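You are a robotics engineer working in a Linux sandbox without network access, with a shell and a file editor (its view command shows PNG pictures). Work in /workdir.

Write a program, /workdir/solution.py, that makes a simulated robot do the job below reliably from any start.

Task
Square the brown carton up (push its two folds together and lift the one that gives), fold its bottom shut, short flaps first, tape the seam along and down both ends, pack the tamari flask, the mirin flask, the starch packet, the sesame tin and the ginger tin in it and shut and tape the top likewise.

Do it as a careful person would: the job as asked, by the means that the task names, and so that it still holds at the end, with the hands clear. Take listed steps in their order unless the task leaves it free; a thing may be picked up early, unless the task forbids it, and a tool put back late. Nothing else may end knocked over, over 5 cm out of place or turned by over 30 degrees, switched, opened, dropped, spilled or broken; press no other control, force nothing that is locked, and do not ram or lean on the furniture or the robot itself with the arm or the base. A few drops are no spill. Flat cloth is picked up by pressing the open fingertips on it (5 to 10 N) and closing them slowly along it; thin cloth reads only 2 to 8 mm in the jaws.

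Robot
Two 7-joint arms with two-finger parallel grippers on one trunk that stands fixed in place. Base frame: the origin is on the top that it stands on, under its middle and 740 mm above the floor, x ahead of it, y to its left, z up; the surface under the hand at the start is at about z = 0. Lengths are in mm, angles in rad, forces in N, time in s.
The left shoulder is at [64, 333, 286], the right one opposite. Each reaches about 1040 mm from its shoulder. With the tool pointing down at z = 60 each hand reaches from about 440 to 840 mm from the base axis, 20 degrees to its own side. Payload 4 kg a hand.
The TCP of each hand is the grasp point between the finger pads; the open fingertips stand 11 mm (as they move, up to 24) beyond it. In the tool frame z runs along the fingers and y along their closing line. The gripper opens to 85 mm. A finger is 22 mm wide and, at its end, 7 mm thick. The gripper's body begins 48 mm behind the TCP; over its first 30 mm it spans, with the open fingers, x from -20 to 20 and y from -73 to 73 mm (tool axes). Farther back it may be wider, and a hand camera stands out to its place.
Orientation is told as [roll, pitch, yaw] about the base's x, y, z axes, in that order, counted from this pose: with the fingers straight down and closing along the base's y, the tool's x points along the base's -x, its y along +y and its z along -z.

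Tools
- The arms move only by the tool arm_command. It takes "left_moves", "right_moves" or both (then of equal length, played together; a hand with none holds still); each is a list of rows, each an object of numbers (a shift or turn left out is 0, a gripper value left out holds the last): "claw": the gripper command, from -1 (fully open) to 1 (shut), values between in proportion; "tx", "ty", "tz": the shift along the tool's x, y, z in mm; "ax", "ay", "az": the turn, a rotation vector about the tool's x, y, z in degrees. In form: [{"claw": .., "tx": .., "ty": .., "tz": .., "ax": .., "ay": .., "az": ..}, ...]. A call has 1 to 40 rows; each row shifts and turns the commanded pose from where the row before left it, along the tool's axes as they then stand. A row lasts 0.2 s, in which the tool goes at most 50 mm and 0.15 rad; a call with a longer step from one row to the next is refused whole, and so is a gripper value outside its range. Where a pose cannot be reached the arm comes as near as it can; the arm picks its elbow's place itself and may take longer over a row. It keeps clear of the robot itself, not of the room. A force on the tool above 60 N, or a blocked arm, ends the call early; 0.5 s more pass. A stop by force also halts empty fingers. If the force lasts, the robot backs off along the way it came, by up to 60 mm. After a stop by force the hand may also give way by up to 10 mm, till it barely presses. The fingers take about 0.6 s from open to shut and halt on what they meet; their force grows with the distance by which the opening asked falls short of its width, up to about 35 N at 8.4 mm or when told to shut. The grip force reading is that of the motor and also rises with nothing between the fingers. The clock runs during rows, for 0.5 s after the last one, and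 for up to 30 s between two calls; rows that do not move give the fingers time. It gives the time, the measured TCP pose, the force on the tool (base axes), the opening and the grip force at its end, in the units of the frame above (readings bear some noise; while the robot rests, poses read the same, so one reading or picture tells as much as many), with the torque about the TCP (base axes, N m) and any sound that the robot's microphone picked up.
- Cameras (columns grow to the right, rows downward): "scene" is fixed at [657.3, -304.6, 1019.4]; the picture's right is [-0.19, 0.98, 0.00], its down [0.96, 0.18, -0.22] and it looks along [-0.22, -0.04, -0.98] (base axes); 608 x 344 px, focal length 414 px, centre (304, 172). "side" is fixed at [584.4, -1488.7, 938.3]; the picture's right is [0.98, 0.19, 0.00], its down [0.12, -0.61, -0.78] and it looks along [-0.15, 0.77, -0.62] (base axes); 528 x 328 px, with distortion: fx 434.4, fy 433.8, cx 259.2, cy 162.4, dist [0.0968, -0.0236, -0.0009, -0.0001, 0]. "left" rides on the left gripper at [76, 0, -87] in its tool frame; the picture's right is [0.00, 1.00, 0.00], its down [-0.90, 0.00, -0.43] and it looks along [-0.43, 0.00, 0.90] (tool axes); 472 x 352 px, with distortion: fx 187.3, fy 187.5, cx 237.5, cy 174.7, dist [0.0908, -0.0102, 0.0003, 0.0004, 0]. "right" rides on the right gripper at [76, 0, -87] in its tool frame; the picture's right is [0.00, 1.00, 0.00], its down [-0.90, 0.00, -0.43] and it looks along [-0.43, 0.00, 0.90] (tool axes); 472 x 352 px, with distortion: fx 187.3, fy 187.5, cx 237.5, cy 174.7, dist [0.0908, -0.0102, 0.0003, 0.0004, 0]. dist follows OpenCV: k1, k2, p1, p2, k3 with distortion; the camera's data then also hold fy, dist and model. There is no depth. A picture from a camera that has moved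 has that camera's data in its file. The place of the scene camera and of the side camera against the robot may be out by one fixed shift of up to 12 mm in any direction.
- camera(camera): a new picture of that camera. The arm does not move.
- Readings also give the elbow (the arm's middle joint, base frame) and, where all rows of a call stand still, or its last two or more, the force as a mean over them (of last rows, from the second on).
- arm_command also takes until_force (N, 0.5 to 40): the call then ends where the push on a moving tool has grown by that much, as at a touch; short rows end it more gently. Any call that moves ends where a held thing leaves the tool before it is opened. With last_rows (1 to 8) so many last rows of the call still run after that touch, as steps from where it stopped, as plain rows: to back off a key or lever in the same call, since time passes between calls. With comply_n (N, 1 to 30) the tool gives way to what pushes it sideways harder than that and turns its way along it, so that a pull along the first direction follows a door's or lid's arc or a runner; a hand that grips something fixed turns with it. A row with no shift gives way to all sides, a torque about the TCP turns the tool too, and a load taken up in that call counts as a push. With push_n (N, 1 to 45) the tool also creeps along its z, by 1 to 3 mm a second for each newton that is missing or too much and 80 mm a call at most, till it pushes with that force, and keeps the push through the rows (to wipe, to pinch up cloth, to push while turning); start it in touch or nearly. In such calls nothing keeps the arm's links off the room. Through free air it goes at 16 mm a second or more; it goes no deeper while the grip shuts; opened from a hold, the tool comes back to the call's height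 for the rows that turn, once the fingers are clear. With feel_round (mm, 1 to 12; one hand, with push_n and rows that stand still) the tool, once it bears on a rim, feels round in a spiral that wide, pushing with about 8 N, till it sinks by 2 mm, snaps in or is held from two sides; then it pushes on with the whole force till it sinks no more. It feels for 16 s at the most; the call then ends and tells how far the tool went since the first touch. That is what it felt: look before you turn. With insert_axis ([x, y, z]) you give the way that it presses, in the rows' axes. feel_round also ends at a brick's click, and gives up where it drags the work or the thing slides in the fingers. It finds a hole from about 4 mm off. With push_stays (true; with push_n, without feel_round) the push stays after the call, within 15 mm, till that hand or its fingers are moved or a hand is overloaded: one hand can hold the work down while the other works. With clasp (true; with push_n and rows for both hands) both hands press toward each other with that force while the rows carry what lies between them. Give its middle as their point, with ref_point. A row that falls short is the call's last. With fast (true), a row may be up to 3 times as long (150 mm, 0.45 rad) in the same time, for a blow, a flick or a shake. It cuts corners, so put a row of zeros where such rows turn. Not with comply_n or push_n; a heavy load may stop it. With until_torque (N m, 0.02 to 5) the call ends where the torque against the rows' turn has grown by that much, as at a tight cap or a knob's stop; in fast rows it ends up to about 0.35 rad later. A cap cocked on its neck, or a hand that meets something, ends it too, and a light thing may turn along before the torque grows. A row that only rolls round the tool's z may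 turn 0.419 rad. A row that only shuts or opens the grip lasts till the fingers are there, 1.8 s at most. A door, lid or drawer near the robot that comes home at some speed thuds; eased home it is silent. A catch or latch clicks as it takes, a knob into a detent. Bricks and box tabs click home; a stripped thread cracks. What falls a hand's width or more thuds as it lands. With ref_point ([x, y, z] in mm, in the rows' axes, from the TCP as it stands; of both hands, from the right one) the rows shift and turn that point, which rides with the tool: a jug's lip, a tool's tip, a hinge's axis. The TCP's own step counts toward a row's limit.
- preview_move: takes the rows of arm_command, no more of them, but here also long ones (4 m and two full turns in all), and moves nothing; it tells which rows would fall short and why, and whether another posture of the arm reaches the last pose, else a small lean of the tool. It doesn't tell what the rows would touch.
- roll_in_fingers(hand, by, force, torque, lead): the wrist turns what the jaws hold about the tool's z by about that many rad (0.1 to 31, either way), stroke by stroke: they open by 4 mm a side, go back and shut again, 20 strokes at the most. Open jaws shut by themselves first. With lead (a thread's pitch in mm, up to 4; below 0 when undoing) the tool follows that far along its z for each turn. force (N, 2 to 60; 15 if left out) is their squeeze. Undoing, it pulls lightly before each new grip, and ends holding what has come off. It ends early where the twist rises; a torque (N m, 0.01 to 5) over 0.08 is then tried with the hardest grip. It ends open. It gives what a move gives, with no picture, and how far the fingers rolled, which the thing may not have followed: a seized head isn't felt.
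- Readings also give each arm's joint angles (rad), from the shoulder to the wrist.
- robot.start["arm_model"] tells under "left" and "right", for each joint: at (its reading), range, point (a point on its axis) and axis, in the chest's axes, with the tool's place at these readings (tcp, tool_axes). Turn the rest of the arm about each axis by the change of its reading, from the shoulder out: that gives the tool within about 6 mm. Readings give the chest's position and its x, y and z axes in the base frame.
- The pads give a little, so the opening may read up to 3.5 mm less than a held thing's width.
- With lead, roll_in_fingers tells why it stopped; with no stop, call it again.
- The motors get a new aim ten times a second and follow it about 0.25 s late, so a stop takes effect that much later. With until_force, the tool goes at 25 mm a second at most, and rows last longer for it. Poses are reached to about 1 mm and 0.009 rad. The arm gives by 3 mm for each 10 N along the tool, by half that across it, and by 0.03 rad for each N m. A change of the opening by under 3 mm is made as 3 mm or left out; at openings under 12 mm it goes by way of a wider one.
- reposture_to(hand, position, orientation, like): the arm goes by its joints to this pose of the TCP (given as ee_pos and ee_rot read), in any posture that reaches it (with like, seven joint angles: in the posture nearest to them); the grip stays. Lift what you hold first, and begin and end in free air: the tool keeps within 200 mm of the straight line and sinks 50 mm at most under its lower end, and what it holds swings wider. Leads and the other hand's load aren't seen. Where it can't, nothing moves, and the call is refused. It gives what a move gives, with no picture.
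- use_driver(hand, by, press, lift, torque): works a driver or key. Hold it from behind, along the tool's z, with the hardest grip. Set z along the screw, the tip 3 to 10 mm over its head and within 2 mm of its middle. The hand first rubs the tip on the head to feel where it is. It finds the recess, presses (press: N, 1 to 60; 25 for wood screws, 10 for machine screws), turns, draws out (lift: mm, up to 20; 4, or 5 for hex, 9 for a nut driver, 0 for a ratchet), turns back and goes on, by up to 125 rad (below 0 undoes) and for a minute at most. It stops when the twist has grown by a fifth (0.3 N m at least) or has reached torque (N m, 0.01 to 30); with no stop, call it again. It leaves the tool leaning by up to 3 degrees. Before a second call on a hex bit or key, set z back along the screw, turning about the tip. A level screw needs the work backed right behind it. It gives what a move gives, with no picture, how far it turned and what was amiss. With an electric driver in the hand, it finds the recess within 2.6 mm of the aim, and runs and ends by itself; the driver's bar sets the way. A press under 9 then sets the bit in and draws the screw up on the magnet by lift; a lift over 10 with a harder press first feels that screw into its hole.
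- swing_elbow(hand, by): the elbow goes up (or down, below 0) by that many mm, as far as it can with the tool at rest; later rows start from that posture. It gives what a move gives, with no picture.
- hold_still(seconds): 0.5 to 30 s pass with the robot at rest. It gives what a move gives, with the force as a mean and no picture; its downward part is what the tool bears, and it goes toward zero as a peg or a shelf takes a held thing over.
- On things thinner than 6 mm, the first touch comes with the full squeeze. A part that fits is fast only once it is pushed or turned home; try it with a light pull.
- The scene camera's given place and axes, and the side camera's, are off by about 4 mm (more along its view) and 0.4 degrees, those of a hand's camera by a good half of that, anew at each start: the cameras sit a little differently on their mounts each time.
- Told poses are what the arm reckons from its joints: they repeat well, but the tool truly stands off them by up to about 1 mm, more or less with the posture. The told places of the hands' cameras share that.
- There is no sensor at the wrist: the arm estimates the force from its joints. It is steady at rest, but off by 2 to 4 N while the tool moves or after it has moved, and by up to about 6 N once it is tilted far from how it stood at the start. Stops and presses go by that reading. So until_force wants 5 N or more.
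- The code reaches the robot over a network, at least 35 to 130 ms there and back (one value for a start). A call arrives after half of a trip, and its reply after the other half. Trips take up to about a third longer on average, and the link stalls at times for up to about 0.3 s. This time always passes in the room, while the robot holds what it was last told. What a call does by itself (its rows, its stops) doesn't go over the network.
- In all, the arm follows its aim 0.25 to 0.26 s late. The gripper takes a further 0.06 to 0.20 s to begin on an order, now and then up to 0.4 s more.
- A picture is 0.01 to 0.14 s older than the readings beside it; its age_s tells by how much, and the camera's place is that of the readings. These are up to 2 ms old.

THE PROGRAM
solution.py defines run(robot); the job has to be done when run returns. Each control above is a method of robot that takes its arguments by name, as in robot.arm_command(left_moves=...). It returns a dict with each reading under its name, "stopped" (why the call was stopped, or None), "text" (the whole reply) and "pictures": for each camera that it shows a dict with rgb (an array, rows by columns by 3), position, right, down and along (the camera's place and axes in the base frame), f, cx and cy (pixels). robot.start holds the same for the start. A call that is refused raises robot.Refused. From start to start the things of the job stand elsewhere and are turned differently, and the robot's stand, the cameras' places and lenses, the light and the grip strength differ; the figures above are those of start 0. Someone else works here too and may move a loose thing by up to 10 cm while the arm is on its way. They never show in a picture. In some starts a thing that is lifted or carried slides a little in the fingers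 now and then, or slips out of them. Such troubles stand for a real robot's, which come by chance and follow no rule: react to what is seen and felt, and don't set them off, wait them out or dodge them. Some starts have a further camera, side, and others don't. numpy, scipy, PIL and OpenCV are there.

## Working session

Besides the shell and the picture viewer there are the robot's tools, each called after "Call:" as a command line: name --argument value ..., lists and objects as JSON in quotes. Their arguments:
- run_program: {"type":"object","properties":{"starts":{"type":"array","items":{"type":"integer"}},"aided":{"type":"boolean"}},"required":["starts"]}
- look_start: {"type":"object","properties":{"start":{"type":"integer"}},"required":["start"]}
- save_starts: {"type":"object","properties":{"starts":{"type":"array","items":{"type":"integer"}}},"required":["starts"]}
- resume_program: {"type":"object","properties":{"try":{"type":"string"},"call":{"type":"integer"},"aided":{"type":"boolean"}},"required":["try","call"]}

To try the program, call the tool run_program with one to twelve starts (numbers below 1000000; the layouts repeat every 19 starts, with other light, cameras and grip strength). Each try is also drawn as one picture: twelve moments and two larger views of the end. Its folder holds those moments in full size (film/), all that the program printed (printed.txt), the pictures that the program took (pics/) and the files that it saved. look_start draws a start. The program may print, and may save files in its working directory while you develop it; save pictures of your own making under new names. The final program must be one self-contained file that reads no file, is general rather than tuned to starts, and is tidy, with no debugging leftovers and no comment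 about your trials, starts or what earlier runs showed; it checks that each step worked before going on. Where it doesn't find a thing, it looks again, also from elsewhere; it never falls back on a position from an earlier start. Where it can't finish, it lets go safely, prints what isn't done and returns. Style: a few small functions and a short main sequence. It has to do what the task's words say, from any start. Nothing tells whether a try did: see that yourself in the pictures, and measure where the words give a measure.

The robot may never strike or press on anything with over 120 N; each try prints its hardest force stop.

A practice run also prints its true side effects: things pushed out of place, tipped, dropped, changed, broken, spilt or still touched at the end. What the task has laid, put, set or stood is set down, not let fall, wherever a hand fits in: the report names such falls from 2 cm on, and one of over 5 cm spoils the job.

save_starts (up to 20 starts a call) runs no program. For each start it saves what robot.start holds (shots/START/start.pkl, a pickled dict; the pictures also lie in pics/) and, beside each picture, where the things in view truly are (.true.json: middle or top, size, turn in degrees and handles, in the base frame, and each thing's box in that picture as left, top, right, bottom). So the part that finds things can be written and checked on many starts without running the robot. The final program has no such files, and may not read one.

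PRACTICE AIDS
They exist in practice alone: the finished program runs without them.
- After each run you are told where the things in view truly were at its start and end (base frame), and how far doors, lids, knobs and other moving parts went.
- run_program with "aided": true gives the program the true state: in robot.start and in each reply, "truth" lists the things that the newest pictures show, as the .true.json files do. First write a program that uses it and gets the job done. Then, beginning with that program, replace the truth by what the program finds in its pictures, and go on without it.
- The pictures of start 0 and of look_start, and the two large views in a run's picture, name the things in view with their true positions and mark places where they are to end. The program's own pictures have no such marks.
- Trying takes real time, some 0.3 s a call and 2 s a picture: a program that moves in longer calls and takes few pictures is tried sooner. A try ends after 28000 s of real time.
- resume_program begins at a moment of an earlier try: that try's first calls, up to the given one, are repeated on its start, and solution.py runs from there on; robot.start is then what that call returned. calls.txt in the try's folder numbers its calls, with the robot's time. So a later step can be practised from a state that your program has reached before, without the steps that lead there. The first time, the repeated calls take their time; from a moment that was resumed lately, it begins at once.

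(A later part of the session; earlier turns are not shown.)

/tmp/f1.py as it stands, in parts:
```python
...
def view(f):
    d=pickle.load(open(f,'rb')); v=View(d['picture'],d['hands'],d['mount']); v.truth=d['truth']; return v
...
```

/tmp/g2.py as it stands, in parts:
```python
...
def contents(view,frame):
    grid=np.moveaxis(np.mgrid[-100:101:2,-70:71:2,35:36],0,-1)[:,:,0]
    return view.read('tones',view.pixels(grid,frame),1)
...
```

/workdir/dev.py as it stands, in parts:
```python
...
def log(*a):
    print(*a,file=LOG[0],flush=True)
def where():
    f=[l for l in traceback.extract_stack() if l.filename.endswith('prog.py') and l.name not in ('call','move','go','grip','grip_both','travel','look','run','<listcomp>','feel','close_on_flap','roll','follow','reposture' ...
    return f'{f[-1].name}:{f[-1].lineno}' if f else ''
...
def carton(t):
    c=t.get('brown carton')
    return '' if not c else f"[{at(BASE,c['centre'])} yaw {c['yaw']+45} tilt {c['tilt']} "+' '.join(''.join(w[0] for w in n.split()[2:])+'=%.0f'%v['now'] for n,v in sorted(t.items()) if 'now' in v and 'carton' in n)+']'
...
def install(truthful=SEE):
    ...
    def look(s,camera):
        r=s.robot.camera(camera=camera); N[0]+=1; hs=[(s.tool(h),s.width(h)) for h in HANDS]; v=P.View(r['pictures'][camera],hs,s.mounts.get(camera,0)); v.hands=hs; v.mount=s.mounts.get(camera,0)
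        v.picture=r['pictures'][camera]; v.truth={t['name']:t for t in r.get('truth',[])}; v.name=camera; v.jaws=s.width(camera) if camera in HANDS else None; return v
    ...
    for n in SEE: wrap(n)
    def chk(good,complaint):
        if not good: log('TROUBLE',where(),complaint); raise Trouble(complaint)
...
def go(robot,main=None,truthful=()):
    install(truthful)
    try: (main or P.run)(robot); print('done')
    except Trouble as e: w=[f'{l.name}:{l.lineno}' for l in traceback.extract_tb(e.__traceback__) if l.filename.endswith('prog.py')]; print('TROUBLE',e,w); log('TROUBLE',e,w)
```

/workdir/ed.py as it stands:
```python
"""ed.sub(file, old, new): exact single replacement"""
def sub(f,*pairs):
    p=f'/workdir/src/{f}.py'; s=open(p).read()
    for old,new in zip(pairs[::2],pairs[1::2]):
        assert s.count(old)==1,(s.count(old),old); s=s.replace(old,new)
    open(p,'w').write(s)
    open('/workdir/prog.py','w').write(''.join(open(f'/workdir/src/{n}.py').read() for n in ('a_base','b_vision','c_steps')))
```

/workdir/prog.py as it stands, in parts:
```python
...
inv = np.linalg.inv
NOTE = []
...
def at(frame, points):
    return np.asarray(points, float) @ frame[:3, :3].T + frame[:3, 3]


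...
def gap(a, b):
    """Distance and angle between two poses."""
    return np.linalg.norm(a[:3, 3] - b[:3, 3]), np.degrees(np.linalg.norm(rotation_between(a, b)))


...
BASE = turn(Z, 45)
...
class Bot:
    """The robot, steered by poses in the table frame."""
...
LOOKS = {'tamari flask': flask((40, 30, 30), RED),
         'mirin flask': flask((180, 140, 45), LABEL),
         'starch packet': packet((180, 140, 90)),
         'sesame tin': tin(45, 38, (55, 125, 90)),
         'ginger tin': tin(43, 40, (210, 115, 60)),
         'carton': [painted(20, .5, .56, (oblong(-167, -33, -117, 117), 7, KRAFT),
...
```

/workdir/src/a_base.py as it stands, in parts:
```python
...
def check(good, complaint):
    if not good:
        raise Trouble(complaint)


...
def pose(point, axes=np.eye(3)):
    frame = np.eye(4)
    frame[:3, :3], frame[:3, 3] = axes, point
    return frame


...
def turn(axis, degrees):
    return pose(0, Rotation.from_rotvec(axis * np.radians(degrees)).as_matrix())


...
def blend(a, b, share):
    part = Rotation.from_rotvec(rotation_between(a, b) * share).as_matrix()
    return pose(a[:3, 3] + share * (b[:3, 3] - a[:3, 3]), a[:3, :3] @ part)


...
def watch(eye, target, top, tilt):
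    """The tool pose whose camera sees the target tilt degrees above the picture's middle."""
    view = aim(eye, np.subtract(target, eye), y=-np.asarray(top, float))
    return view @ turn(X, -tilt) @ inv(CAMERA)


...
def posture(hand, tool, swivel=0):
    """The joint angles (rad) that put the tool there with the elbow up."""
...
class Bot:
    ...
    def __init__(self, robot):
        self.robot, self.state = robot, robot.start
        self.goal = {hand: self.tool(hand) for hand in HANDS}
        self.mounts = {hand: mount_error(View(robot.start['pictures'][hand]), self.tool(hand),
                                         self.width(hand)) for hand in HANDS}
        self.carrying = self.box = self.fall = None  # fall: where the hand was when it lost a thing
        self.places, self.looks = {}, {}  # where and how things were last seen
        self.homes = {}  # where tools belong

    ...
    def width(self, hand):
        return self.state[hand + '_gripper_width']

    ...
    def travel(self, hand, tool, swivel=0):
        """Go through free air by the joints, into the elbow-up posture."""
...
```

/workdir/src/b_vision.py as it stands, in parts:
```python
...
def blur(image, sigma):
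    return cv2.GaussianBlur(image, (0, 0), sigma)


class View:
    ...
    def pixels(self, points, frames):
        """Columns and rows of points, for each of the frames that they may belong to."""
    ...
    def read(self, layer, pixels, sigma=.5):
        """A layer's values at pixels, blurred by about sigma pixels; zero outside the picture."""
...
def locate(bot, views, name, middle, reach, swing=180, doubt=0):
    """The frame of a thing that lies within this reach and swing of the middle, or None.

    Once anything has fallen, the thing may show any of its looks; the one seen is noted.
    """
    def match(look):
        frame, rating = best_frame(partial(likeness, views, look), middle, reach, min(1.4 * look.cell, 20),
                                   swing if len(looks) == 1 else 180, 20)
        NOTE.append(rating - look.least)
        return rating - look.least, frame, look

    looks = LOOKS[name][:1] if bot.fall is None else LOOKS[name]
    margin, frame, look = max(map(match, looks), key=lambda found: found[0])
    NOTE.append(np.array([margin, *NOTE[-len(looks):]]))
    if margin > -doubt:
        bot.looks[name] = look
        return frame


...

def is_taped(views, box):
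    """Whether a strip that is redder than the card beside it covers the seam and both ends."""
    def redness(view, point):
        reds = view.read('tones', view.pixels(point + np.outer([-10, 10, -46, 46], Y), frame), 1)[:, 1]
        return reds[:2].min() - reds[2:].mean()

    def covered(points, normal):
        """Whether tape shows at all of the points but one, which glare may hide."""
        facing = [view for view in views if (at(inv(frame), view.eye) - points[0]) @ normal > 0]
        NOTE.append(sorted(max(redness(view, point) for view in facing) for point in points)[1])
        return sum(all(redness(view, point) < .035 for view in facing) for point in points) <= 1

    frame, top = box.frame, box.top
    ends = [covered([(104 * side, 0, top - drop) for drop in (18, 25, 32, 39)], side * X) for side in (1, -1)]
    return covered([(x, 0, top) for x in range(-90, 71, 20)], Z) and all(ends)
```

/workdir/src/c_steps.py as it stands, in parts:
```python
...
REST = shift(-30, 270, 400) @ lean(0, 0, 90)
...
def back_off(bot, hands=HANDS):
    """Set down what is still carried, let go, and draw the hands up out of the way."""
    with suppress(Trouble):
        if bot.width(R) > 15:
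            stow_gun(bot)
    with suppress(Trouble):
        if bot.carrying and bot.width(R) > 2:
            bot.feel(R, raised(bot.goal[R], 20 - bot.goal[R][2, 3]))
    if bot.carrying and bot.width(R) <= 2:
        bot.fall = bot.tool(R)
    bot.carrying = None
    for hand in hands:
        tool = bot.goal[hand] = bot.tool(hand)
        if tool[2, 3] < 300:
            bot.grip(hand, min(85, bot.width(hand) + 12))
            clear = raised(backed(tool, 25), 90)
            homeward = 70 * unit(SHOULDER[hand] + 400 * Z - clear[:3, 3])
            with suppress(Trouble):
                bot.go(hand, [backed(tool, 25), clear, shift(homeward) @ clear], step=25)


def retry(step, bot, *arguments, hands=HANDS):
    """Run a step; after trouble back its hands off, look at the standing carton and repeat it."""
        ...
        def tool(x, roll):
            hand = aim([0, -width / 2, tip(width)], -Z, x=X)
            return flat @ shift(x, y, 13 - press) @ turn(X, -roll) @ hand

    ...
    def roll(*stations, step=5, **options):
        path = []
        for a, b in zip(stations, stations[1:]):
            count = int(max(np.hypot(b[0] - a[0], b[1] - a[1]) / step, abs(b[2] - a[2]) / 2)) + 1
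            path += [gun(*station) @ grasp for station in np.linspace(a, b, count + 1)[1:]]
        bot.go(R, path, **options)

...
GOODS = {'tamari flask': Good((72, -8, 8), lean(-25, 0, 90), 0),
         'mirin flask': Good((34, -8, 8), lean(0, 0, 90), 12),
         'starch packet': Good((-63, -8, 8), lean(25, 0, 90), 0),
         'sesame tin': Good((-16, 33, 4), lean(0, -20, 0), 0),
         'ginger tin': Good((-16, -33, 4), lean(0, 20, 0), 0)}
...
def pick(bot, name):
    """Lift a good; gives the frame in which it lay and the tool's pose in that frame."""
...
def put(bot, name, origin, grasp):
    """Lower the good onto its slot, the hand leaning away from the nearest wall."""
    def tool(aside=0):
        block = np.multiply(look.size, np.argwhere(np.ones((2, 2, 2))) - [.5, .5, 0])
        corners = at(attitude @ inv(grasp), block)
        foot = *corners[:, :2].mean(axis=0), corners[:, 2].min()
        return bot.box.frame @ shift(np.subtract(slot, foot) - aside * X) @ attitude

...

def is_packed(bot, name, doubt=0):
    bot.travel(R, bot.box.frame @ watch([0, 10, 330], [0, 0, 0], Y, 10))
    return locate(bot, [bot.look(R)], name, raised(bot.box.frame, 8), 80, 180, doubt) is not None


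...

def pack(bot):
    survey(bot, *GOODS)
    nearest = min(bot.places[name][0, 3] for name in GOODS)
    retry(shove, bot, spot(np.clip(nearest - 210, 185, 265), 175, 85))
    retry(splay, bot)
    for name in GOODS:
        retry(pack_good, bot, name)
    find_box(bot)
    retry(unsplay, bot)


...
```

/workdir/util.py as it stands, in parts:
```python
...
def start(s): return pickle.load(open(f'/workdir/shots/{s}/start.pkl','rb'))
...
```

```bash
cd /workdir; cat > e_tmp.py <<'EOF'
from ed import sub
sub('a_base',
"""        self.carrying = self.box = self.fall = None  # fall: where the hand was when it lost a thing
""",
"""        self.carrying, self.box, self.lost_hold = None, None, False
""")
sub('b_vision',
"looks = LOOKS[name][:1] if bot.fall is None else LOOKS[name]","looks = LOOKS[name] if bot.lost_hold else LOOKS[name][:1]",
"def is_taped(views, box):",'''def contents(view, box):
    """The tones inside the open carton, as a map with a cell every 2 mm."""
    grid = np.moveaxis(np.mgrid[-100:101:2, -70:71:2, 35:36], 0, -1)[:, :, 0]
    return view.read('tones', view.pixels(grid, box.frame), 1)


def has_gained(before, after):
    """Whether a patch of a good's size differs between two such maps, however they are nudged."""
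    after = after - np.median(after - before, axis=(0, 1))
    nudged = [np.roll(before, cells - 2, (0, 1)) for cells in np.argwhere(np.ones((5, 5)))]
    change = np.linalg.norm(after - nudged, axis=-1).min(axis=0)[2:-2, 2:-2]
    NOTE.append(cv2.blur(np.minimum(change, .3), (15, 15)).max())
    return cv2.blur(np.minimum(change, .3), (15, 15)).max() > .18


def is_taped(views, box):''')
s=open('/workdir/src/c_steps.py').read()
a=s.index('def is_packed('); b=s.index('def pack(bot)')
sub('c_steps',
"""    if bot.carrying and bot.width(R) <= 2:
        bot.fall = bot.tool(R)
    bot.carrying = None
""","""    bot.lost_hold |= bool(bot.carrying)
    bot.carrying = None
""",
s[a:b],'''def look_inside(bot):
    bot.travel(L, REST)
    bot.travel(R, bot.box.frame @ watch([0, 10, 330], [0, 0, 0], Y, 10))
    return contents(bot.look(R), bot.box)


def pack_good(bot, name, before):
    """Pack a good, unless it has slipped out of the fingers into the carton."""
    bot.travel(L, REST)
    if name in bot.places or not has_gained(before, look_inside(bot)):
        put(bot, name, *pick(bot, name))
        check(has_gained(before, look_inside(bot)), f'the {name} is not in the carton')


''',
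"        retry(pack_good, bot, name)\n","        retry(pack_good, bot, name, look_inside(bot))\n")
EOF
python e_tmp.py; python - <<'EOF'
s=open('/workdir/dev.py').read()
s=s.replace("""    def chk(good""","""    gained=P.has_gained; cont=P.contents; last=[None]
    def cont2(view,box): last[0]=view; return cont(view,box)
    def gained2(a,b):
        r=gained(a,b); t=last[0].truth; F=BOT[0].box.frame
        log(f'   #{N[0]} {where()} gained {P.NOTE[-1]:.2f}',[(n[:3],at(inv(F)@BASE,t[n]['centre']).round().astype(int).tolist(),t[n].get('tilt')) for n in GOODS if n in t and np.abs(at(inv(F)@BASE,t[n]['centre'])).max()<110]); return r
    P.has_gained,P.contents=gained2,cont2
    def chk(good""")
s+='''
def inject(plan):
    """plan: {thing: path length after which the jaws let it go}"""
    inner=Bot.call
    def drop(s):
        name=s.carrying; del plan[name]; log('DROP',name,where(),s.tool(R)[:3,3].round()); print('DROP',name,where(),s.tool(R)[:3,3].round())
        inner(s,'arm_command',right_moves=[dict(claw=-1.),{},{},{}]); inner(s,'arm_command',right_moves=[dict(claw=1.)])
        s.goal.update({h:s.tool(h) for h in HANDS}); return 'stopped in row 1 (right hand): the held thing left the tool'
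    def call(s,control,**k):
        n=s.carrying
        if n in plan and s.tool(R)[2,3]>30 and not any(l.name=='roll' for l in traceback.extract_stack()) and 'push_n' not in k and 'until_force' not in k:
            if control=='arm_command' and 'right_moves' in k and 'left_moves' not in k:
                for i,r in enumerate(k['right_moves']):
                    plan[n]-=np.linalg.norm([r['tx'],r['ty'],r['tz']])
                    if plan[n]<0: inner(s,control,**{**k,'right_moves':k['right_moves'][:i+1]}); return drop(s)
            if control=='reposture_to' and k['hand']==R:
                T=BASE@pose(k['position'],Rotation.from_euler('xyz',k['orientation']).as_matrix())@turn(Y,180); d=gap(s.tool(R),T)[0]
                if plan[n]<d:
                    G=blend(s.tool(R),T,plan[n]/d); t=inv(BASE)@G@turn(Y,180)
                    inner(s,control,hand=R,position=t[:3,3].tolist(),orientation=Rotation.from_matrix(t[:3,:3]).as_euler('xyz').tolist(),like=posture(R,G).tolist()); return drop(s)
                r=inner(s,control,**k); plan[n]-=d; return r
        return inner(s,control,**k)
    Bot.call=call
'''
open('/workdir/dev.py','w').write(s)
EOF
cat > faults.py <<'EOF'
import sys; sys.path.insert(0,'/workdir')
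import dev, numpy as np, prog as P
def main(robot):
    rng=np.random.default_rng(int(robot.start['pictures']['scene']['rgb'].sum()))
    dev.inject({'tape gun':rng.uniform(250,1450)+1650*(rng.random()<.4), list(P.GOODS)[rng.integers(5)]:rng.uniform(120,680)})
    P.run(robot)
def run(robot): dev.go(robot,main)
EOF
cp faults.py solution.py; python -c "import dev"
```

```text
(no output)
```

Call:
run_program --starts '[410,411,412,413,414,415,416,417]' --aided true

```text
start 410: the program ran to its end; ended at 556 s after 197 calls; force stops 0; side effects: none; picture: runs/106_start410/film.png
truly, at the start (base frame, mm): brown carton middle [510.0, -629.0, 2.0], turned -45.0 degrees; tamari flask middle [225.0, -512.0, 17.0], turned -172.0 degrees; brown carton inside top [480.0, -658.0, 74.0], turned -45.0 degrees; mirin flask middle [347.0, -388.0, 17.0], turned 107.0 degrees; starch packet middle [482.0, -446.0, 18.0], turned 135.0 degrees; sesame tin middle [394.0, -518.0, 19.0], turned 68.0 degrees; ginger tin middle [556.0, -355.0, 20.0], turned -20.0 degrees; brown carton left top flap middle [545.0, -551.0, 8.0], turned to 0.0 degrees (shut 90.0, open 0.0); brown carton left wall middle [489.0, -607.0, 8.0], turned to 2.0 degrees (shut 90.0, open 0.0); brown carton front top flap middle [569.0, -569.0, 2.0], turned to 0.0 degrees (shut 90.0, open 0.0); brown carton left bottom flap middle [432.0, -664.0, 8.0], turned to 0.0 degrees (shut 90.0, open 0.0); brown carton front bottom flap middle [451.0, -688.0, 2.0], turned to 0.0 degrees (shut 90.0, open 0.0)
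truly, at the end (base frame, mm): brown carton middle [253.0, -20.0, 50.0], turned 40.0 degrees; tamari flask middle [225.0, -512.0, 17.0], turned -172.0 degrees; brown carton inside top [299.0, -74.0, 8.0], turned 40.0 degrees; mirin flask middle [347.0, -388.0, 17.0], turned 107.0 degrees; starch packet middle [480.0, -447.0, 18.0], turned 134.0 degrees; sesame tin middle [374.0, -531.0, 19.0], turned 56.0 degrees; ginger tin middle [556.0, -355.0, 20.0], turned -20.0 degrees; brown carton front top flap middle [253.0, -20.0, 134.0], turned to 1.0 degrees (shut 90.0, open 0.0); brown carton right top flap middle [377.0, -9.0, 130.0], turned to 0.8 degrees (shut 90.0, open 0.0); brown carton back top flap middle [346.0, -128.0, 134.0], turned to 0.9 degrees (shut 90.0, open 0.0); brown carton left top flap middle [221.0, -140.0, 130.0], turned to 0.1 degrees (shut 90.0, open 0.0); brown carton right wall middle [377.0, -9.0, 50.0], turned to 89.5 degrees (shut 90.0, open 0.0); red tape gun middle [440.0, -521.0, 52.0], turned 45.0 degrees; brown carton back wall middle [346.0, -129.0, 50.0], turned to 90.5 degrees (shut 90.0, open 0.0); brown carton right bottom flap middle [350.0, -32.0, 6.0], turned to 89.9 degrees (shut 90.0, open 0.0); brown carton front bottom flap middle [276.0, -47.0, 2.0], turned to 90.3 degrees (shut 90.0, open 0.0)
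truly, parts that move: brown carton left top flap turns from 90 (shut) to 0 (open) degrees: 0 at the start, -0.8 to 0.1 on the way, 0.1 at the end; brown carton left wall turns from 90 (shut) to 0 (open) degrees: 2 at the start, 2 to 135 on the way, 89.5 at the end; brown carton front top flap turns from 90 (shut) to 0 (open) degrees: 0 at the start, 0 to 5.4 on the way, 1 at the end; brown carton left bottom flap turns from 90 (shut) to 0 (open) degrees: 0 at the start, 0 to 130.5 on the way, 89.9 at the end; brown carton front bottom flap turns from 90 (shut) to 0 (open) degrees: 0 at the start, -3.1 to 90.4 on the way, 90.3 at the end; brown carton back bottom flap turns from 90 (shut) to 0 (open) degrees: 0 at the start, -59.3 to 90.3 on the way, 90.2 at the end; brown carton back wall turns from 90 (shut) to 0 (open) degrees: 178 at the start, 45 to 178 on the way, 90.5 at the end; brown carton back top flap turns from 90 (shut) to 0 (open) degrees: 0 at the start, -4.7 to 2.3 on the way, 0.9 at the end
DROP tape gun stow_gun:1142 [706. -32. 234.]
Trying again: stopped in row 1 (right hand): the held thing left the tool.
Stopped: cannot find the starch packet. Not done: packing it, shutting and taping its top, putting the tape gun back.
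done

start 411: the program ran to its end; ended at 2022 s after 1008 calls; force stops 0; side effects: none; picture: runs/106_start411/film.png
truly, at the start (base frame, mm): brown carton middle [439.0, -619.0, 2.0], turned -39.0 degrees; tamari flask middle [239.0, -528.0, 17.0], turned -40.0 degrees; brown carton inside top [413.0, -651.0, 74.0], turned -39.0 degrees; mirin flask middle [404.0, -390.0, 17.0], turned -5.0 degrees; starch packet middle [260.0, -373.0, 18.0], turned -174.0 degrees; sesame tin middle [370.0, -230.0, 19.0], turned 25.0 degrees; ginger tin middle [520.0, -326.0, 20.0], turned 39.0 degrees; brown carton left top flap middle [466.0, -537.0, 8.0], turned to 0.0 degrees (shut 90.0, open 0.0); brown carton left wall middle [416.0, -600.0, 8.0], turned to 2.0 degrees (shut 90.0, open 0.0); brown carton front top flap middle [492.0, -553.0, 2.0], turned to 0.0 degrees (shut 90.0, open 0.0); brown carton left bottom flap middle [366.0, -662.0, 8.0], turned to 0.0 degrees (shut 90.0, open 0.0); brown carton front bottom flap middle [387.0, -684.0, 2.0], turned to 0.0 degrees (shut 90.0, open 0.0); brown carton back top flap middle [601.0, -641.0, 11.0], turned to 0.0 degrees (shut 90.0, open 0.0); brown carton back wall middle [548.0, -706.0, 11.0], turned to 178.0 degrees (shut 90.0, open 0.0); brown carton right top flap middle [622.0, -663.0, 4.0], turned to -0.0 degrees (shut 90.0, open 0.0); brown carton back bottom flap middle [496.0, -772.0, 11.0], turned to 0.0 degrees (shut 90.0, open 0.0)
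truly, at the end (base frame, mm): brown carton middle [210.0, -111.0, 50.0], turned 80.0 degrees; tamari flask middle [304.0, -39.0, 24.0], turned 172.0 degrees; brown carton inside top [280.0, -122.0, 8.0], turned 80.0 degrees; mirin flask middle [294.0, -87.0, 24.0], turned 172.0 degrees; starch packet middle [275.0, -186.0, 25.0], turned -13.0 degrees; sesame tin middle [245.0, -120.0, 23.0], turned 106.0 degrees; ginger tin middle [319.0, -135.0, 25.0], turned 113.0 degrees; brown carton front top flap middle [236.0, -115.0, 121.0], turned to 49.1 degrees (shut 90.0, open 0.0); brown carton back top flap middle [326.0, -126.0, 122.0], turned to 47.4 degrees (shut 90.0, open 0.0); brown carton left top flap middle [269.0, -185.0, 95.0], turned to 88.2 degrees (shut 90.0, open 0.0); brown carton right top flap middle [293.0, -55.0, 95.0], turned to 88.1 degrees (shut 90.0, open 0.0); brown carton left wall middle [264.0, -221.0, 50.0], turned to 88.1 degrees (shut 90.0, open 0.0); brown carton right wall middle [298.0, -20.0, 50.0], turned to 88.1 degrees (shut 90.0, open 0.0); brown carton back wall middle [352.0, -130.0, 50.0], turned to 91.9 degrees (shut 90.0, open 0.0); brown carton front bottom flap middle [245.0, -116.0, 2.0], turned to 90.0 degrees (shut 90.0, open 0.0); brown carton left bottom flap middle [269.0, -185.0, 5.0], turned to 89.7 degrees (shut 90.0, open 0.0)
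truly, parts that move: brown carton left top flap turns from 90 (shut) to 0 (open) degrees: 0 at the start, -0.6 to 130.1 on the way, 88.2 at the end; brown carton left wall turns from 90 (shut) to 0 (open) degrees: 2 at the start, 2 to 134.8 on the way, 88.1 at the end; brown carton front top flap turns from 90 (shut) to 0 (open) degrees: 0 at the start, -55.9 to 91.3 on the way, 49.1 at the end; brown carton left bottom flap turns from 90 (shut) to 0 (open) degrees: 0 at the start, 0 to 130.8 on the way, 89.7 at the end; brown carton front bottom flap turns from 90 (shut) to 0 (open) degrees: 0 at the start, -2.6 to 90.7 on the way, 90 at the end; brown carton back top flap turns from 90 (shut) to 0 (open) degrees: 0 at the start, -52.4 to 90.3 on the way, 47.4 at the end; brown carton back wall turns from 90 (shut) to 0 (open) degrees: 178 at the start, 45.2 to 178 on the way, 91.9 at the end; brown carton right top flap turns from 90 (shut) to 0 (open) degrees: -0 at the start, -0.2 to 131.9 on the way, 88.1 at the end
DROP mirin flask put:1351 [547.  17. 249.]
Trying again: stopped in row 1 (right hand): the held thing left the tool.
DROP tape gun run_tape:1166 [343. 163. 374.]
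Trying again: stopped in row 1 (right hand): the held thing left the tool.
Trying again: cannot find the overturned gun.
Trying again: cannot find the overturned gun.
Trying again: cannot find the overturned gun.
Trying again: cannot find the overturned gun.
#616 hold_seam:988 stopped in row 5 (left hand): the held thing left the tool; the commanded pose is now the measured one
Trying again: cannot find the overturned gun.
Trying again: cannot find the overturned gun.
Trying again: cannot find the overturned gun.
Trying again: cannot find the overturned gun.
Trying again: cannot find the overturned gun.
Trying again: cannot find the overturned gun.
Trying again: cannot find the overturned gun.
Stopped: cannot find the overturned gun. Not done: shutting and taping its top, putting the tape gun back.
done

start 412: the program ran to its end; ended at 988 s after 395 calls; force stops 0; side effects: none; picture: runs/106_start412/film.png
truly, at the start (base frame, mm): tamari flask middle [196.0, -507.0, 17.0], turned 125.0 degrees; brown carton inside top [412.0, -620.0, 74.0], turned -37.0 degrees; mirin flask middle [268.0, -446.0, 17.0], turned -67.0 degrees; starch packet middle [303.0, -303.0, 18.0], turned 167.0 degrees; sesame tin middle [360.0, -411.0, 19.0], turned -144.0 degrees; ginger tin middle [477.0, -327.0, 20.0], turned 138.0 degrees; brown carton left top flap middle [461.0, -504.0, 8.0], turned to 0.0 degrees (shut 90.0, open 0.0); brown carton front top flap middle [487.0, -519.0, 2.0], turned to 0.0 degrees (shut 90.0, open 0.0); brown carton left wall middle [413.0, -568.0, 8.0], turned to 2.0 degrees (shut 90.0, open 0.0); brown carton back top flap middle [599.0, -602.0, 11.0], turned to 0.0 degrees (shut 90.0, open 0.0); brown carton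 back wall middle [549.0, -670.0, 11.0], turned to 178.0 degrees (shut 90.0, open 0.0); brown carton left bottom flap middle [365.0, -632.0, 8.0], turned to 0.0 degrees (shut 90.0, open 0.0); brown carton front bottom flap middle [387.0, -653.0, 2.0], turned to 0.0 degrees (shut 90.0, open 0.0); brown carton back bottom flap middle [499.0, -737.0, 11.0], turned to 0.0 degrees (shut 90.0, open 0.0); carton leaflet middle [691.0, -295.0, 133.0], turned -43.0 degrees; red tape gun middle [737.0, -687.0, 29.0], turned 46.0 degrees
truly, at the end (base frame, mm): brown carton middle [208.0, 55.0, 50.0], turned 42.0 degrees; tamari flask middle [317.0, 51.0, 24.0], turned -45.0 degrees; brown carton inside top [256.0, 1.0, 8.0], turned 42.0 degrees; mirin flask middle [283.0, 15.0, 24.0], turned 131.0 degrees; starch packet middle [207.0, -53.0, 25.0], turned -50.0 degrees; sesame tin middle [630.0, -798.0, 19.0], turned 99.0 degrees; ginger tin middle [684.0, -766.0, 20.0], turned -27.0 degrees; red tape gun middle [670.0, -661.0, 29.0], turned 45.0 degrees; brown carton front top flap middle [189.0, 76.0, 119.0], turned to -53.1 degrees (shut 90.0, open 0.0); brown carton right top flap middle [330.0, 68.0, 130.0], turned to -0.7 degrees (shut 90.0, open 0.0); chicken chunk middle [840.0, -921.0, 20.0], turned 135.0 degrees; chicken chunk middle [891.0, -870.0, 20.0], turned -163.0 degrees; brown carton left top flap middle [179.0, -69.0, 130.0], turned to -0.4 degrees (shut 90.0, open 0.0); brown carton right wall middle [329.0, 68.0, 50.0], turned to 92.5 degrees (shut 90.0, open 0.0); chicken chunk middle [891.0, -972.0, 20.0], turned -178.0 degrees; brown carton back top flap middle [318.0, -76.0, 121.0], turned to -49.7 degrees (shut 90.0, open 0.0)
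truly, parts that move: brown carton left top flap turns from 90 (shut) to 0 (open) degrees: 0 at the start, -0.7 to 0 on the way, -0.4 at the end; brown carton front top flap turns from 90 (shut) to 0 (open) degrees: 0 at the start, -53.2 to 5.2 on the way, -53.1 at the end; brown carton left wall turns from 90 (shut) to 0 (open) degrees: 2 at the start, 2 to 134.6 on the way, 92.5 at the end; brown carton back top flap turns from 90 (shut) to 0 (open) degrees: 0 at the start, -56.2 to 1.6 on the way, -49.7 at the end; brown carton back wall turns from 90 (shut) to 0 (open) degrees: 178 at the start, 45.4 to 178 on the way, 87.5 at the end; brown carton left bottom flap turns from 90 (shut) to 0 (open) degrees: 0 at the start, 0 to 132.4 on the way, 89.9 at the end; brown carton front bottom flap turns from 90 (shut) to 0 (open) degrees: 0 at the start, -2.8 to 91 on the way, 90.2 at the end; brown carton back bottom flap turns from 90 (shut) to 0 (open) degrees: 0 at the start, -60.3 to 90.3 on the way, 90.1 at the end
DROP tape gun run_tape:1166 [492.  84. 346.]
Trying again: stopped in row 1 (right hand): the held thing left the tool.
#172 fetch_gun:1116 stopped in row 7 (right hand): the force on the tool changed by as much as was asked; the commanded pose now lies on the row's line, as far along as the tool got
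Trying again: the tape gun slipped in the fingers.
#180 stow_gun:1145 stopped in row 5 (right hand): the force on the tool changed by as much as was asked; the commanded pose now lies on the row's line, as far along as the tool got
#184 back_off:744 out of reach
#191 fetch_gun:1116 stopped in row 9 (right hand): the force on the tool changed by as much as was asked; the commanded pose now lies on the row's line, as far along as the tool got
#219 stow_gun:1145 stopped in row 4 (right hand): the force on the tool changed by as much as was asked; the commanded pose now lies on the row's line, as far along as the tool got
#351 pick:1321 stopped in row 10 (right hand): the force on the tool changed by as much as was asked; the commanded pose now lies on the row's line, as far along as the tool got
Trying again: the fingers met something on the way to the sesame tin.
#365 pick:1321 stopped in row 10 (right hand): the force on the tool changed by as much as was asked; the commanded pose now lies on the row's line, as far along as the tool got
Trying again: the fingers met something on the way to the sesame tin.
#379 pick:1321 stopped in row 10 (right hand): the force on the tool changed by as much as was asked; the commanded pose now lies on the row's line, as far along as the tool got
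Trying again: the fingers met something on the way to the sesame tin.
#393 pick:1321 stopped in row 10 (right hand): the force on the tool changed by as much as was asked; the commanded pose now lies on the row's line, as far along as the tool got
Stopped: the fingers met something on the way to the sesame tin. Not done: packing it, shutting and taping its top, putting the tape gun back.
done

start 413: the program ran to its end; ended at 1487 s after 640 calls; force stops 0; side effects: none; picture: runs/106_start413/film.png
truly, at the start (base frame, mm): brown carton middle [439.0, -558.0, 2.0], turned -45.0 degrees; tamari flask middle [235.0, -528.0, 17.0], turned -21.0 degrees; brown carton inside top [409.0, -588.0, 74.0], turned -45.0 degrees; mirin flask middle [280.0, -434.0, 17.0], turned -49.0 degrees; starch packet middle [335.0, -376.0, 18.0], turned -40.0 degrees; sesame tin middle [494.0, -271.0, 19.0], turned 35.0 degrees; ginger tin middle [422.0, -245.0, 20.0], turned 58.0 degrees; brown carton left wall middle [418.0, -537.0, 8.0], turned to 2.0 degrees (shut 90.0, open 0.0); brown carton left bottom flap middle [361.0, -593.0, 8.0], turned to 0.0 degrees (shut 90.0, open 0.0); brown carton left top flap middle [474.0, -480.0, 8.0], turned to 0.0 degrees (shut 90.0, open 0.0); brown carton front bottom flap middle [380.0, -617.0, 2.0], turned to 0.0 degrees (shut 90.0, open 0.0); brown carton front top flap middle [498.0, -499.0, 2.0], turned to 0.0 degrees (shut 90.0, open 0.0); brown carton back wall middle [538.0, -657.0, 11.0], turned to 178.0 degrees (shut 90.0, open 0.0); brown carton back bottom flap middle [479.0, -716.0, 11.0], turned to 0.0 degrees (shut 90.0, open 0.0); brown carton back top flap middle [597.0, -598.0, 11.0],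 turned to 0.0 degrees (shut 90.0, open 0.0); brown carton right wall middle [559.0, -678.0, 4.0], turned to 2.0 degrees (shut 90.0, open 0.0)
truly, at the end (base frame, mm): brown carton middle [213.0, -106.0, 50.0], turned 86.0 degrees; tamari flask middle [300.0, -29.0, 24.0], turned 173.0 degrees; brown carton inside top [285.0, -111.0, 8.0], turned 86.0 degrees; mirin flask middle [292.0, -78.0, 24.0], turned 176.0 degrees; starch packet middle [289.0, -176.0, 25.0], turned 176.0 degrees; sesame tin middle [248.0, -119.0, 24.0], turned 115.0 degrees; ginger tin middle [319.0, -125.0, 25.0], turned 110.0 degrees; brown carton front top flap middle [239.0, -108.0, 122.0], turned to 47.0 degrees (shut 90.0, open 0.0); brown carton back top flap middle [330.0, -114.0, 122.0], turned to 48.8 degrees (shut 90.0, open 0.0); brown carton left top flap middle [280.0, -177.0, 96.0], turned to 86.7 degrees (shut 90.0, open 0.0); brown carton right top flap middle [290.0, -45.0, 96.0], turned to 86.9 degrees (shut 90.0, open 0.0); brown carton left wall middle [277.0, -212.0, 50.0], turned to 89.6 degrees (shut 90.0, open 0.0); brown carton right wall middle [293.0, -9.0, 50.0], turned to 89.6 degrees (shut 90.0, open 0.0); brown carton back wall middle [356.0, -116.0, 50.0], turned to 90.4 degrees (shut 90.0, open 0.0); brown carton front bottom flap middle [249.0, -108.0, 2.0], turned to 90.0 degrees (shut 90.0, open 0.0); brown carton left bottom flap middle [280.0, -177.0, 5.0], turned to 89.7 degrees (shut 90.0, open 0.0)
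truly, parts that move: brown carton left wall turns from 90 (shut) to 0 (open) degrees: 2 at the start, 2 to 134.6 on the way, 89.6 at the end; brown carton left bottom flap turns from 90 (shut) to 0 (open) degrees: 0 at the start, 0 to 129.5 on the way, 89.7 at the end; brown carton left top flap turns from 90 (shut) to 0 (open) degrees: 0 at the start, -0.8 to 129.6 on the way, 86.7 at the end; brown carton front bottom flap turns from 90 (shut) to 0 (open) degrees: 0 at the start, -3.2 to 90.4 on the way, 90 at the end; brown carton front top flap turns from 90 (shut) to 0 (open) degrees: 0 at the start, -52.6 to 90.3 on the way, 47 at the end; brown carton back wall turns from 90 (shut) to 0 (open) degrees: 178 at the start, 45.4 to 178 on the way, 90.4 at the end; brown carton back bottom flap turns from 90 (shut) to 0 (open) degrees: 0 at the start, -58.4 to 90.3 on the way, 90 at the end; brown carton back top flap turns from 90 (shut) to 0 (open) degrees: 0 at the start, -56.6 to 90.3 on the way, 48.8 at the end
#14 raise_flap:807 stopped in row 1 (right hand): the held thing left the tool; the commanded pose is now the measured one
DROP tamari flask put:1351 [ 497. -153.  247.]
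Trying again: stopped in row 1 (right hand): the held thing left the tool.
DROP tape gun run_tape:1166 [386. 138. 377.]
Trying again: stopped in row 1 (right hand): the held thing left the tool.
#408 back_off:744 stopped in row 3 (left hand): the held thing left the tool; the commanded pose is now the measured one
#420 fold_long_flaps:1009 out of reach
Trying again: out of reach.
#422 back_off:744 out of reach
#424 back_off:744 out of reach
#435 fold_long_flaps:1009 out of reach
Trying again: out of reach.
#437 back_off:744 out of reach
#439 back_off:744 out of reach
Trying again: cannot find the overturned gun.
Trying again: cannot find the overturned gun.
Trying again: cannot find the overturned gun.
Stopped: cannot find the overturned gun. Not done: shutting and taping its top, putting the tape gun back.
#639 back_off:744 stopped in row 3 (left hand): the held thing left the tool; the commanded pose is now the measured one
done

start 414: the program ran to its end; ended at 1667 s after 828 calls; force stops 0; side effects: carton front top is still touched; picture: runs/106_start414/film.png
truly, at the start (base frame, mm): brown carton middle [533.0, -620.0, 2.0], turned -34.0 degrees; tamari flask middle [233.0, -543.0, 17.0], turned -46.0 degrees; brown carton inside top [510.0, -655.0, 74.0], turned -34.0 degrees; mirin flask middle [592.0, -432.0, 17.0], turned -61.0 degrees; starch packet middle [397.0, -515.0, 18.0], turned -125.0 degrees; sesame tin middle [483.0, -446.0, 19.0], turned 142.0 degrees; ginger tin middle [311.0, -495.0, 20.0], turned 104.0 degrees; brown carton left wall middle [509.0, -603.0, 8.0], turned to 2.0 degrees (shut 90.0, open 0.0); brown carton left bottom flap middle [464.0, -669.0, 8.0], turned to 0.0 degrees (shut 90.0,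 open 0.0); brown carton left top flap middle [554.0, -537.0, 8.0], turned to 0.0 degrees (shut 90.0, open 0.0); brown carton front bottom flap middle [486.0, -689.0, 2.0], turned to 0.0 degrees (shut 90.0, open 0.0); brown carton front top flap middle [581.0, -551.0, 2.0], turned to 0.0 degrees (shut 90.0, open 0.0)
truly, at the end (base frame, mm): brown carton middle [209.0, -81.0, 50.0], turned 77.0 degrees; tamari flask middle [304.0, -16.0, 24.0], turned 168.0 degrees; brown carton inside top [279.0, -97.0, 8.0], turned 77.0 degrees; mirin flask middle [295.0, -64.0, 24.0], turned 167.0 degrees; starch packet middle [271.0, -162.0, 25.0], turned 163.0 degrees; sesame tin middle [242.0, -99.0, 24.0], turned -131.0 degrees; ginger tin middle [316.0, -113.0, 24.0], turned -129.0 degrees; brown carton front top flap middle [243.0, -89.0, 100.0], turned to 86.4 degrees (shut 90.0, open 0.0); brown carton left top flap middle [263.0, -160.0, 94.0], turned to 89.5 degrees (shut 90.0, open 0.0); brown carton back top flap middle [323.0, -105.0, 122.0], turned to 48.7 degrees (shut 90.0, open 0.0); brown carton right top flap middle [295.0, -32.0, 95.0], turned to 89.4 degrees (shut 90.0, open 0.0); brown carton left wall middle [255.0, -195.0, 50.0], turned to 88.9 degrees (shut 90.0, open 0.0); brown carton front bottom flap middle [243.0, -89.0, 2.0], turned to 90.0 degrees (shut 90.0, open 0.0); brown carton left bottom flap middle [263.0, -160.0, 5.0], turned to 89.7 degrees (shut 90.0, open 0.0); brown carton back wall middle [349.0, -112.0, 50.0], turned to 91.1 degrees (shut 90.0, open 0.0); brown carton back bottom flap middle [314.0, -103.0, 2.0], turned to 90.0 degrees (shut 90.0, open 0.0)
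truly, parts that move: brown carton left wall turns from 90 (shut) to 0 (open) degrees: 2 at the start, 2 to 135 on the way, 88.9 at the end; brown carton left bottom flap turns from 90 (shut) to 0 (open) degrees: 0 at the start, 0 to 130.5 on the way, 89.7 at the end; brown carton left top flap turns from 90 (shut) to 0 (open) degrees: 0 at the start, -0.7 to 129.3 on the way, 89.5 at the end; brown carton front bottom flap turns from 90 (shut) to 0 (open) degrees: 0 at the start, -2.6 to 91 on the way, 90 at the end; brown carton front top flap turns from 90 (shut) to 0 (open) degrees: 0 at the start, -52.3 to 91.3 on the way, 86.4 at the end; brown carton back bottom flap turns from 90 (shut) to 0 (open) degrees: 0 at the start, -59.7 to 90.3 on the way, 90 at the end; brown carton back wall turns from 90 (shut) to 0 (open) degrees: 178 at the start, 45 to 178 on the way, 91.1 at the end; brown carton right wall turns from 90 (shut) to 0 (open) degrees: 2 at the start, 2 to 135 on the way, 88.9 at the end
Trying again: the flap slid off the finger.
DROP tape gun stow_gun:1142 [632.  -4. 261.]
Trying again: stopped in row 1 (right hand): the held thing left the tool.
#249 pick:1327 stopped in row 2 (right hand): the held thing left the tool; the commanded pose is now the measured one
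Trying again: stopped in row 2 (right hand): the held thing left the tool; the commanded pose is now the measured one.
DROP starch packet put:1351 [441.  77. 249.]
Trying again: stopped in row 1 (right hand): the held thing left the tool.
Trying again: the sesame tin is not between the fingers.
Trying again: the right arm finds no way.
Trying again: the right arm finds no way.
Trying again: the right arm finds no way.
Trying again: the right arm finds no way.
Trying again: the right arm finds no way.
Trying again: the right arm finds no way.
Trying again: the right arm finds no way.
Trying again: the right arm finds no way.
#737 fold_long_flaps:1009 out of reach
Trying again: out of reach.
#739 back_off:744 out of reach
#741 back_off:744 out of reach
#752 fold_long_flaps:1009 out of reach
Stopped: out of reach. Not done: shutting and taping its top, putting the tape gun back.
#754 back_off:744 out of reach
#756 back_off:744 out of reach
done

start 415: the program ran to its end; ended at 2057 s after 945 calls; force stops 0; side effects: pk ginger was dropped, not set down; picture: runs/106_start415/film.png
truly, at the start (base frame, mm): tamari flask middle [179.0, -423.0, 17.0], turned 146.0 degrees; brown carton inside top [402.0, -610.0, 74.0], turned -59.0 degrees; mirin flask middle [292.0, -426.0, 17.0], turned -53.0 degrees; starch packet middle [363.0, -367.0, 18.0], turned -59.0 degrees; sesame tin middle [287.0, -304.0, 19.0], turned -45.0 degrees; ginger tin middle [490.0, -398.0, 20.0], turned -13.0 degrees; brown carton left top flap middle [490.0, -521.0, 8.0], turned to 0.0 degrees (shut 90.0, open 0.0); brown carton left wall middle [422.0, -563.0, 8.0], turned to 2.0 degrees (shut 90.0, open 0.0); brown carton front top flap middle [509.0, -545.0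, 2.0], turned to 0.0 degrees (shut 90.0, open 0.0); brown carton left bottom flap middle [354.0, -604.0, 8.0], turned to 0.0 degrees (shut 90.0, open 0.0); brown carton front bottom flap middle [366.0, -632.0, 2.0], turned to 0.0 degrees (shut 90.0, open 0.0); brown carton back top flap middle [582.0, -664.0, 11.0], turned to 0.0 degrees (shut 90.0, open 0.0); brown carton back wall middle [511.0, -708.0, 11.0], turned to 178.0 degrees (shut 90.0, open 0.0); brown carton right top flap middle [595.0, -692.0, 4.0], turned to -0.0 degrees (shut 90.0, open 0.0); brown carton right wall middle [526.0, -733.0, 4.0], turned to 2.0 degrees (shut 90.0, open 0.0); brown carton back bottom flap middle [439.0, -751.0, 11.0], turned to 0.0 degrees (shut 90.0, open 0.0)
truly, at the end (base frame, mm): brown carton middle [207.0, -98.0, 50.0], turned 78.0 degrees; tamari flask middle [290.0, -35.0, 24.0], turned 0.0 degrees; mirin flask middle [293.0, -79.0, 24.0], turned 168.0 degrees; starch packet middle [275.0, -177.0, 25.0], turned 170.0 degrees; sesame tin middle [239.0, -113.0, 23.0], turned 15.0 degrees; ginger tin middle [291.0, -119.0, 24.0], turned 63.0 degrees; brown carton front top flap middle [233.0, -103.0, 122.0], turned to 47.3 degrees (shut 90.0, open 0.0); brown carton back top flap middle [322.0, -121.0, 122.0], turned to 48.7 degrees (shut 90.0, open 0.0); brown carton left top flap middle [264.0, -177.0, 96.0], turned to 86.5 degrees (shut 90.0, open 0.0); brown carton right top flap middle [291.0, -48.0, 96.0], turned to 86.7 degrees (shut 90.0, open 0.0); brown carton left wall middle [257.0, -212.0, 50.0], turned to 89.8 degrees (shut 90.0, open 0.0); brown carton back wall middle [348.0, -127.0, 50.0], turned to 90.2 degrees (shut 90.0, open 0.0); brown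 carton right wall middle [298.0, -13.0, 50.0], turned to 89.8 degrees (shut 90.0, open 0.0); brown carton front bottom flap middle [242.0, -105.0, 2.0], turned to 90.0 degrees (shut 90.0, open 0.0); brown carton left bottom flap middle [264.0, -177.0, 5.0], turned to 89.7 degrees (shut 90.0, open 0.0); brown carton right bottom flap middle [291.0, -48.0, 5.0], turned to 89.7 degrees (shut 90.0, open 0.0)
truly, parts that move: brown carton left top flap turns from 90 (shut) to 0 (open) degrees: 0 at the start, -1.1 to 129.8 on the way, 86.5 at the end; brown carton left wall turns from 90 (shut) to 0 (open) degrees: 2 at the start, 2 to 135 on the way, 89.8 at the end; brown carton front top flap turns from 90 (shut) to 0 (open) degrees: 0 at the start, -52.8 to 91.4 on the way, 47.3 at the end; brown carton left bottom flap turns from 90 (shut) to 0 (open) degrees: 0 at the start, 0 to 129.8 on the way, 89.7 at the end; brown carton front bottom flap turns from 90 (shut) to 0 (open) degrees: 0 at the start, -2.8 to 90.8 on the way, 90 at the end; brown carton back top flap turns from 90 (shut) to 0 (open) degrees: 0 at the start, -56.7 to 90.3 on the way, 48.7 at the end; brown carton back wall turns from 90 (shut) to 0 (open) degrees: 178 at the start, 45 to 178 on the way, 90.2 at the end; brown carton right top flap turns from 90 (shut) to 0 (open) degrees: -0 at the start, -0.6 to 132.5 on the way, 86.7 at the end
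#124 fetch_gun:1122 stopped in row 5 (right hand): the held thing left the tool; the commanded pose is now the measured one
Trying again: stopped in row 5 (right hand): the held thing left the tool; the commanded pose is now the measured one.
DROP ginger tin put:1351 [186. 155. 254.]
Trying again: stopped in row 1 (right hand): the held thing left the tool.
#391 fetch_gun:1122 stopped in row 5 (right hand): the held thing left the tool; the commanded pose is now the measured one
Trying again: stopped in row 5 (right hand): the held thing left the tool; the commanded pose is now the measured one.
DROP tape gun run_tape:1166 [564.  48. 314.]
Trying again: stopped in row 1 (right hand): the held thing left the tool.
#461 right_gun:1052 out of reach
Trying again: out of reach.
#497 right_gun:1052 out of reach
Trying again: out of reach.
#533 right_gun:1052 out of reach
Trying again: out of reach.
#569 right_gun:1052 out of reach
Trying again: out of reach.
#621 right_gun:1052 out of reach
Trying again: out of reach.
#658 right_gun:1053 out of reach
#660 right_gun:1056 stopped in row 5 (right hand): the held thing left the tool; the commanded pose is now the measured one
Trying again: stopped in row 5 (right hand): the held thing left the tool; the commanded pose is now the measured one.
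#661 back_off:734 out of reach
#697 right_gun:1052 out of reach
Trying again: out of reach.
#733 right_gun:1052 out of reach
Trying again: out of reach.
Trying again: the right arm finds no way.
#791 back_off:734 stopped in row 13 (right hand): the force on the tool changed by as much as was asked; the commanded pose now lies on the row's line, as far along as the tool got
Trying again: cannot find the overturned gun.
Trying again: cannot find the overturned gun.
Stopped: cannot find the overturned gun. Not done: shutting and taping its top, putting the tape gun back.
done

start 416: the program ran to its end; ended at 1989 s after 994 calls; force stops 0; side effects: none; picture: runs/106_start416/film.png
truly, at the start (base frame, mm): brown carton middle [480.0, -587.0, 2.0], turned -48.0 degrees; tamari flask middle [286.0, -540.0, 17.0], turned 83.0 degrees; brown carton inside top [448.0, -615.0, 74.0], turned -48.0 degrees; mirin flask middle [587.0, -422.0, 17.0], turned 13.0 degrees; starch packet middle [410.0, -423.0, 18.0], turned -167.0 degrees; sesame tin middle [374.0, -330.0, 19.0], turned 117.0 degrees; ginger tin middle [547.0, -342.0, 20.0], turned -149.0 degrees; brown carton left wall middle [460.0, -564.0, 8.0], turned to 2.0 degrees (shut 90.0, open 0.0); brown carton left bottom flap middle [400.0, -617.0, 8.0], turned to 0.0 degrees (shut 90.0, open 0.0); brown carton left top flap middle [519.0, -511.0, 8.0], turned to 0.0 degrees (shut 90.0, open 0.0); brown carton front bottom flap middle [417.0, -642.0, 2.0], turned to 0.0 degrees (shut 90.0, open 0.0); brown carton front top flap middle [542.0, -531.0, 2.0], turned to 0.0 degrees (shut 90.0, open 0.0); brown carton back wall middle [572.0, -691.0, 11.0], turned to 178.0 degrees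 (shut 90.0, open 0.0); brown carton back bottom flap middle [510.0, -747.0, 11.0], turned to 0.0 degrees (shut 90.0, open 0.0); brown carton back top flap middle [635.0, -636.0, 11.0], turned to 0.0 degrees (shut 90.0, open 0.0)
truly, at the end (base frame, mm): brown carton middle [206.0, -106.0, 50.0], turned 77.0 degrees; tamari flask middle [299.0, -40.0, 24.0], turned -9.0 degrees; mirin flask middle [288.0, -94.0, 23.0], turned 171.0 degrees; starch packet middle [271.0, -194.0, 25.0], turned -11.0 degrees; sesame tin middle [237.0, -125.0, 24.0], turned -164.0 degrees; ginger tin middle [304.0, -135.0, 25.0], turned -8.0 degrees; brown carton front top flap middle [231.0, -112.0, 122.0], turned to 47.8 degrees (shut 90.0, open 0.0); brown carton back top flap middle [321.0, -128.0, 122.0], turned to 46.9 degrees (shut 90.0, open 0.0); brown carton left top flap middle [260.0, -184.0, 95.0], turned to 88.0 degrees (shut 90.0, open 0.0); brown carton right top flap middle [292.0, -55.0, 95.0], turned to 88.0 degrees (shut 90.0, open 0.0); brown carton left wall middle [254.0, -219.0, 50.0], turned to 88.2 degrees (shut 90.0, open 0.0); brown carton right wall middle [299.0, -20.0, 50.0], turned to 88.2 degrees (shut 90.0, open 0.0); brown carton back wall middle [347.0, -133.0, 50.0], turned to 91.8 degrees (shut 90.0, open 0.0); brown carton front bottom flap middle [240.0, -114.0, 2.0], turned to 90.0 degrees (shut 90.0, open 0.0); brown carton left bottom flap middle [260.0, -184.0, 5.0], turned to 89.7 degrees (shut 90.0, open 0.0); brown carton right bottom flap middle [292.0, -55.0, 5.0], turned to 89.7 degrees (shut 90.0, open 0.0)
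truly, parts that move: brown carton left wall turns from 90 (shut) to 0 (open) degrees: 2 at the start, 2 to 134.3 on the way, 88.2 at the end; brown carton left bottom flap turns from 90 (shut) to 0 (open) degrees: 0 at the start, 0 to 131 on the way, 89.7 at the end; brown carton left top flap turns from 90 (shut) to 0 (open) degrees: 0 at the start, -0.7 to 128.6 on the way, 88 at the end; brown carton front bottom flap turns from 90 (shut) to 0 (open) degrees: 0 at the start, -2.4 to 91.1 on the way, 90 at the end; brown carton front top flap turns from 90 (shut) to 0 (open) degrees: 0 at the start, -51.9 to 91.3 on the way, 47.8 at the end; brown carton back wall turns from 90 (shut) to 0 (open) degrees: 178 at the start, 45.7 to 178 on the way, 91.8 at the end; brown carton back bottom flap turns from 90 (shut) to 0 (open) degrees: 0 at the start, -59.7 to 90.3 on the way, 90 at the end; brown carton back top flap turns from 90 (shut) to 0 (open) degrees: 0 at the start, -54.6 to 90.3 on the way, 46.9 at the end
DROP ginger tin put:1351 [473. 146. 256.]
Trying again: stopped in row 1 (right hand): the held thing left the tool.
DROP tape gun run_tape:1166 [183. 251. 360.]
Trying again: stopped in row 1 (right hand): the held thing left the tool.
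#393 back_off:744 stopped in row 3 (left hand): the held thing left the tool; the commanded pose is now the measured one
Trying again: cannot find the overturned gun.
Trying again: cannot find the overturned gun.
Trying again: cannot find the overturned gun.
Trying again: cannot find the overturned gun.
Trying again: cannot find the overturned gun.
Trying again: cannot find the overturned gun.
Trying again: cannot find the overturned gun.
Trying again: cannot find the overturned gun.
Trying again: cannot find the overturned gun.
Trying again: cannot find the overturned gun.
Trying again: cannot find the overturned gun.
Stopped: cannot find the overturned gun. Not done: shutting and taping its top, putting the tape gun back.
done

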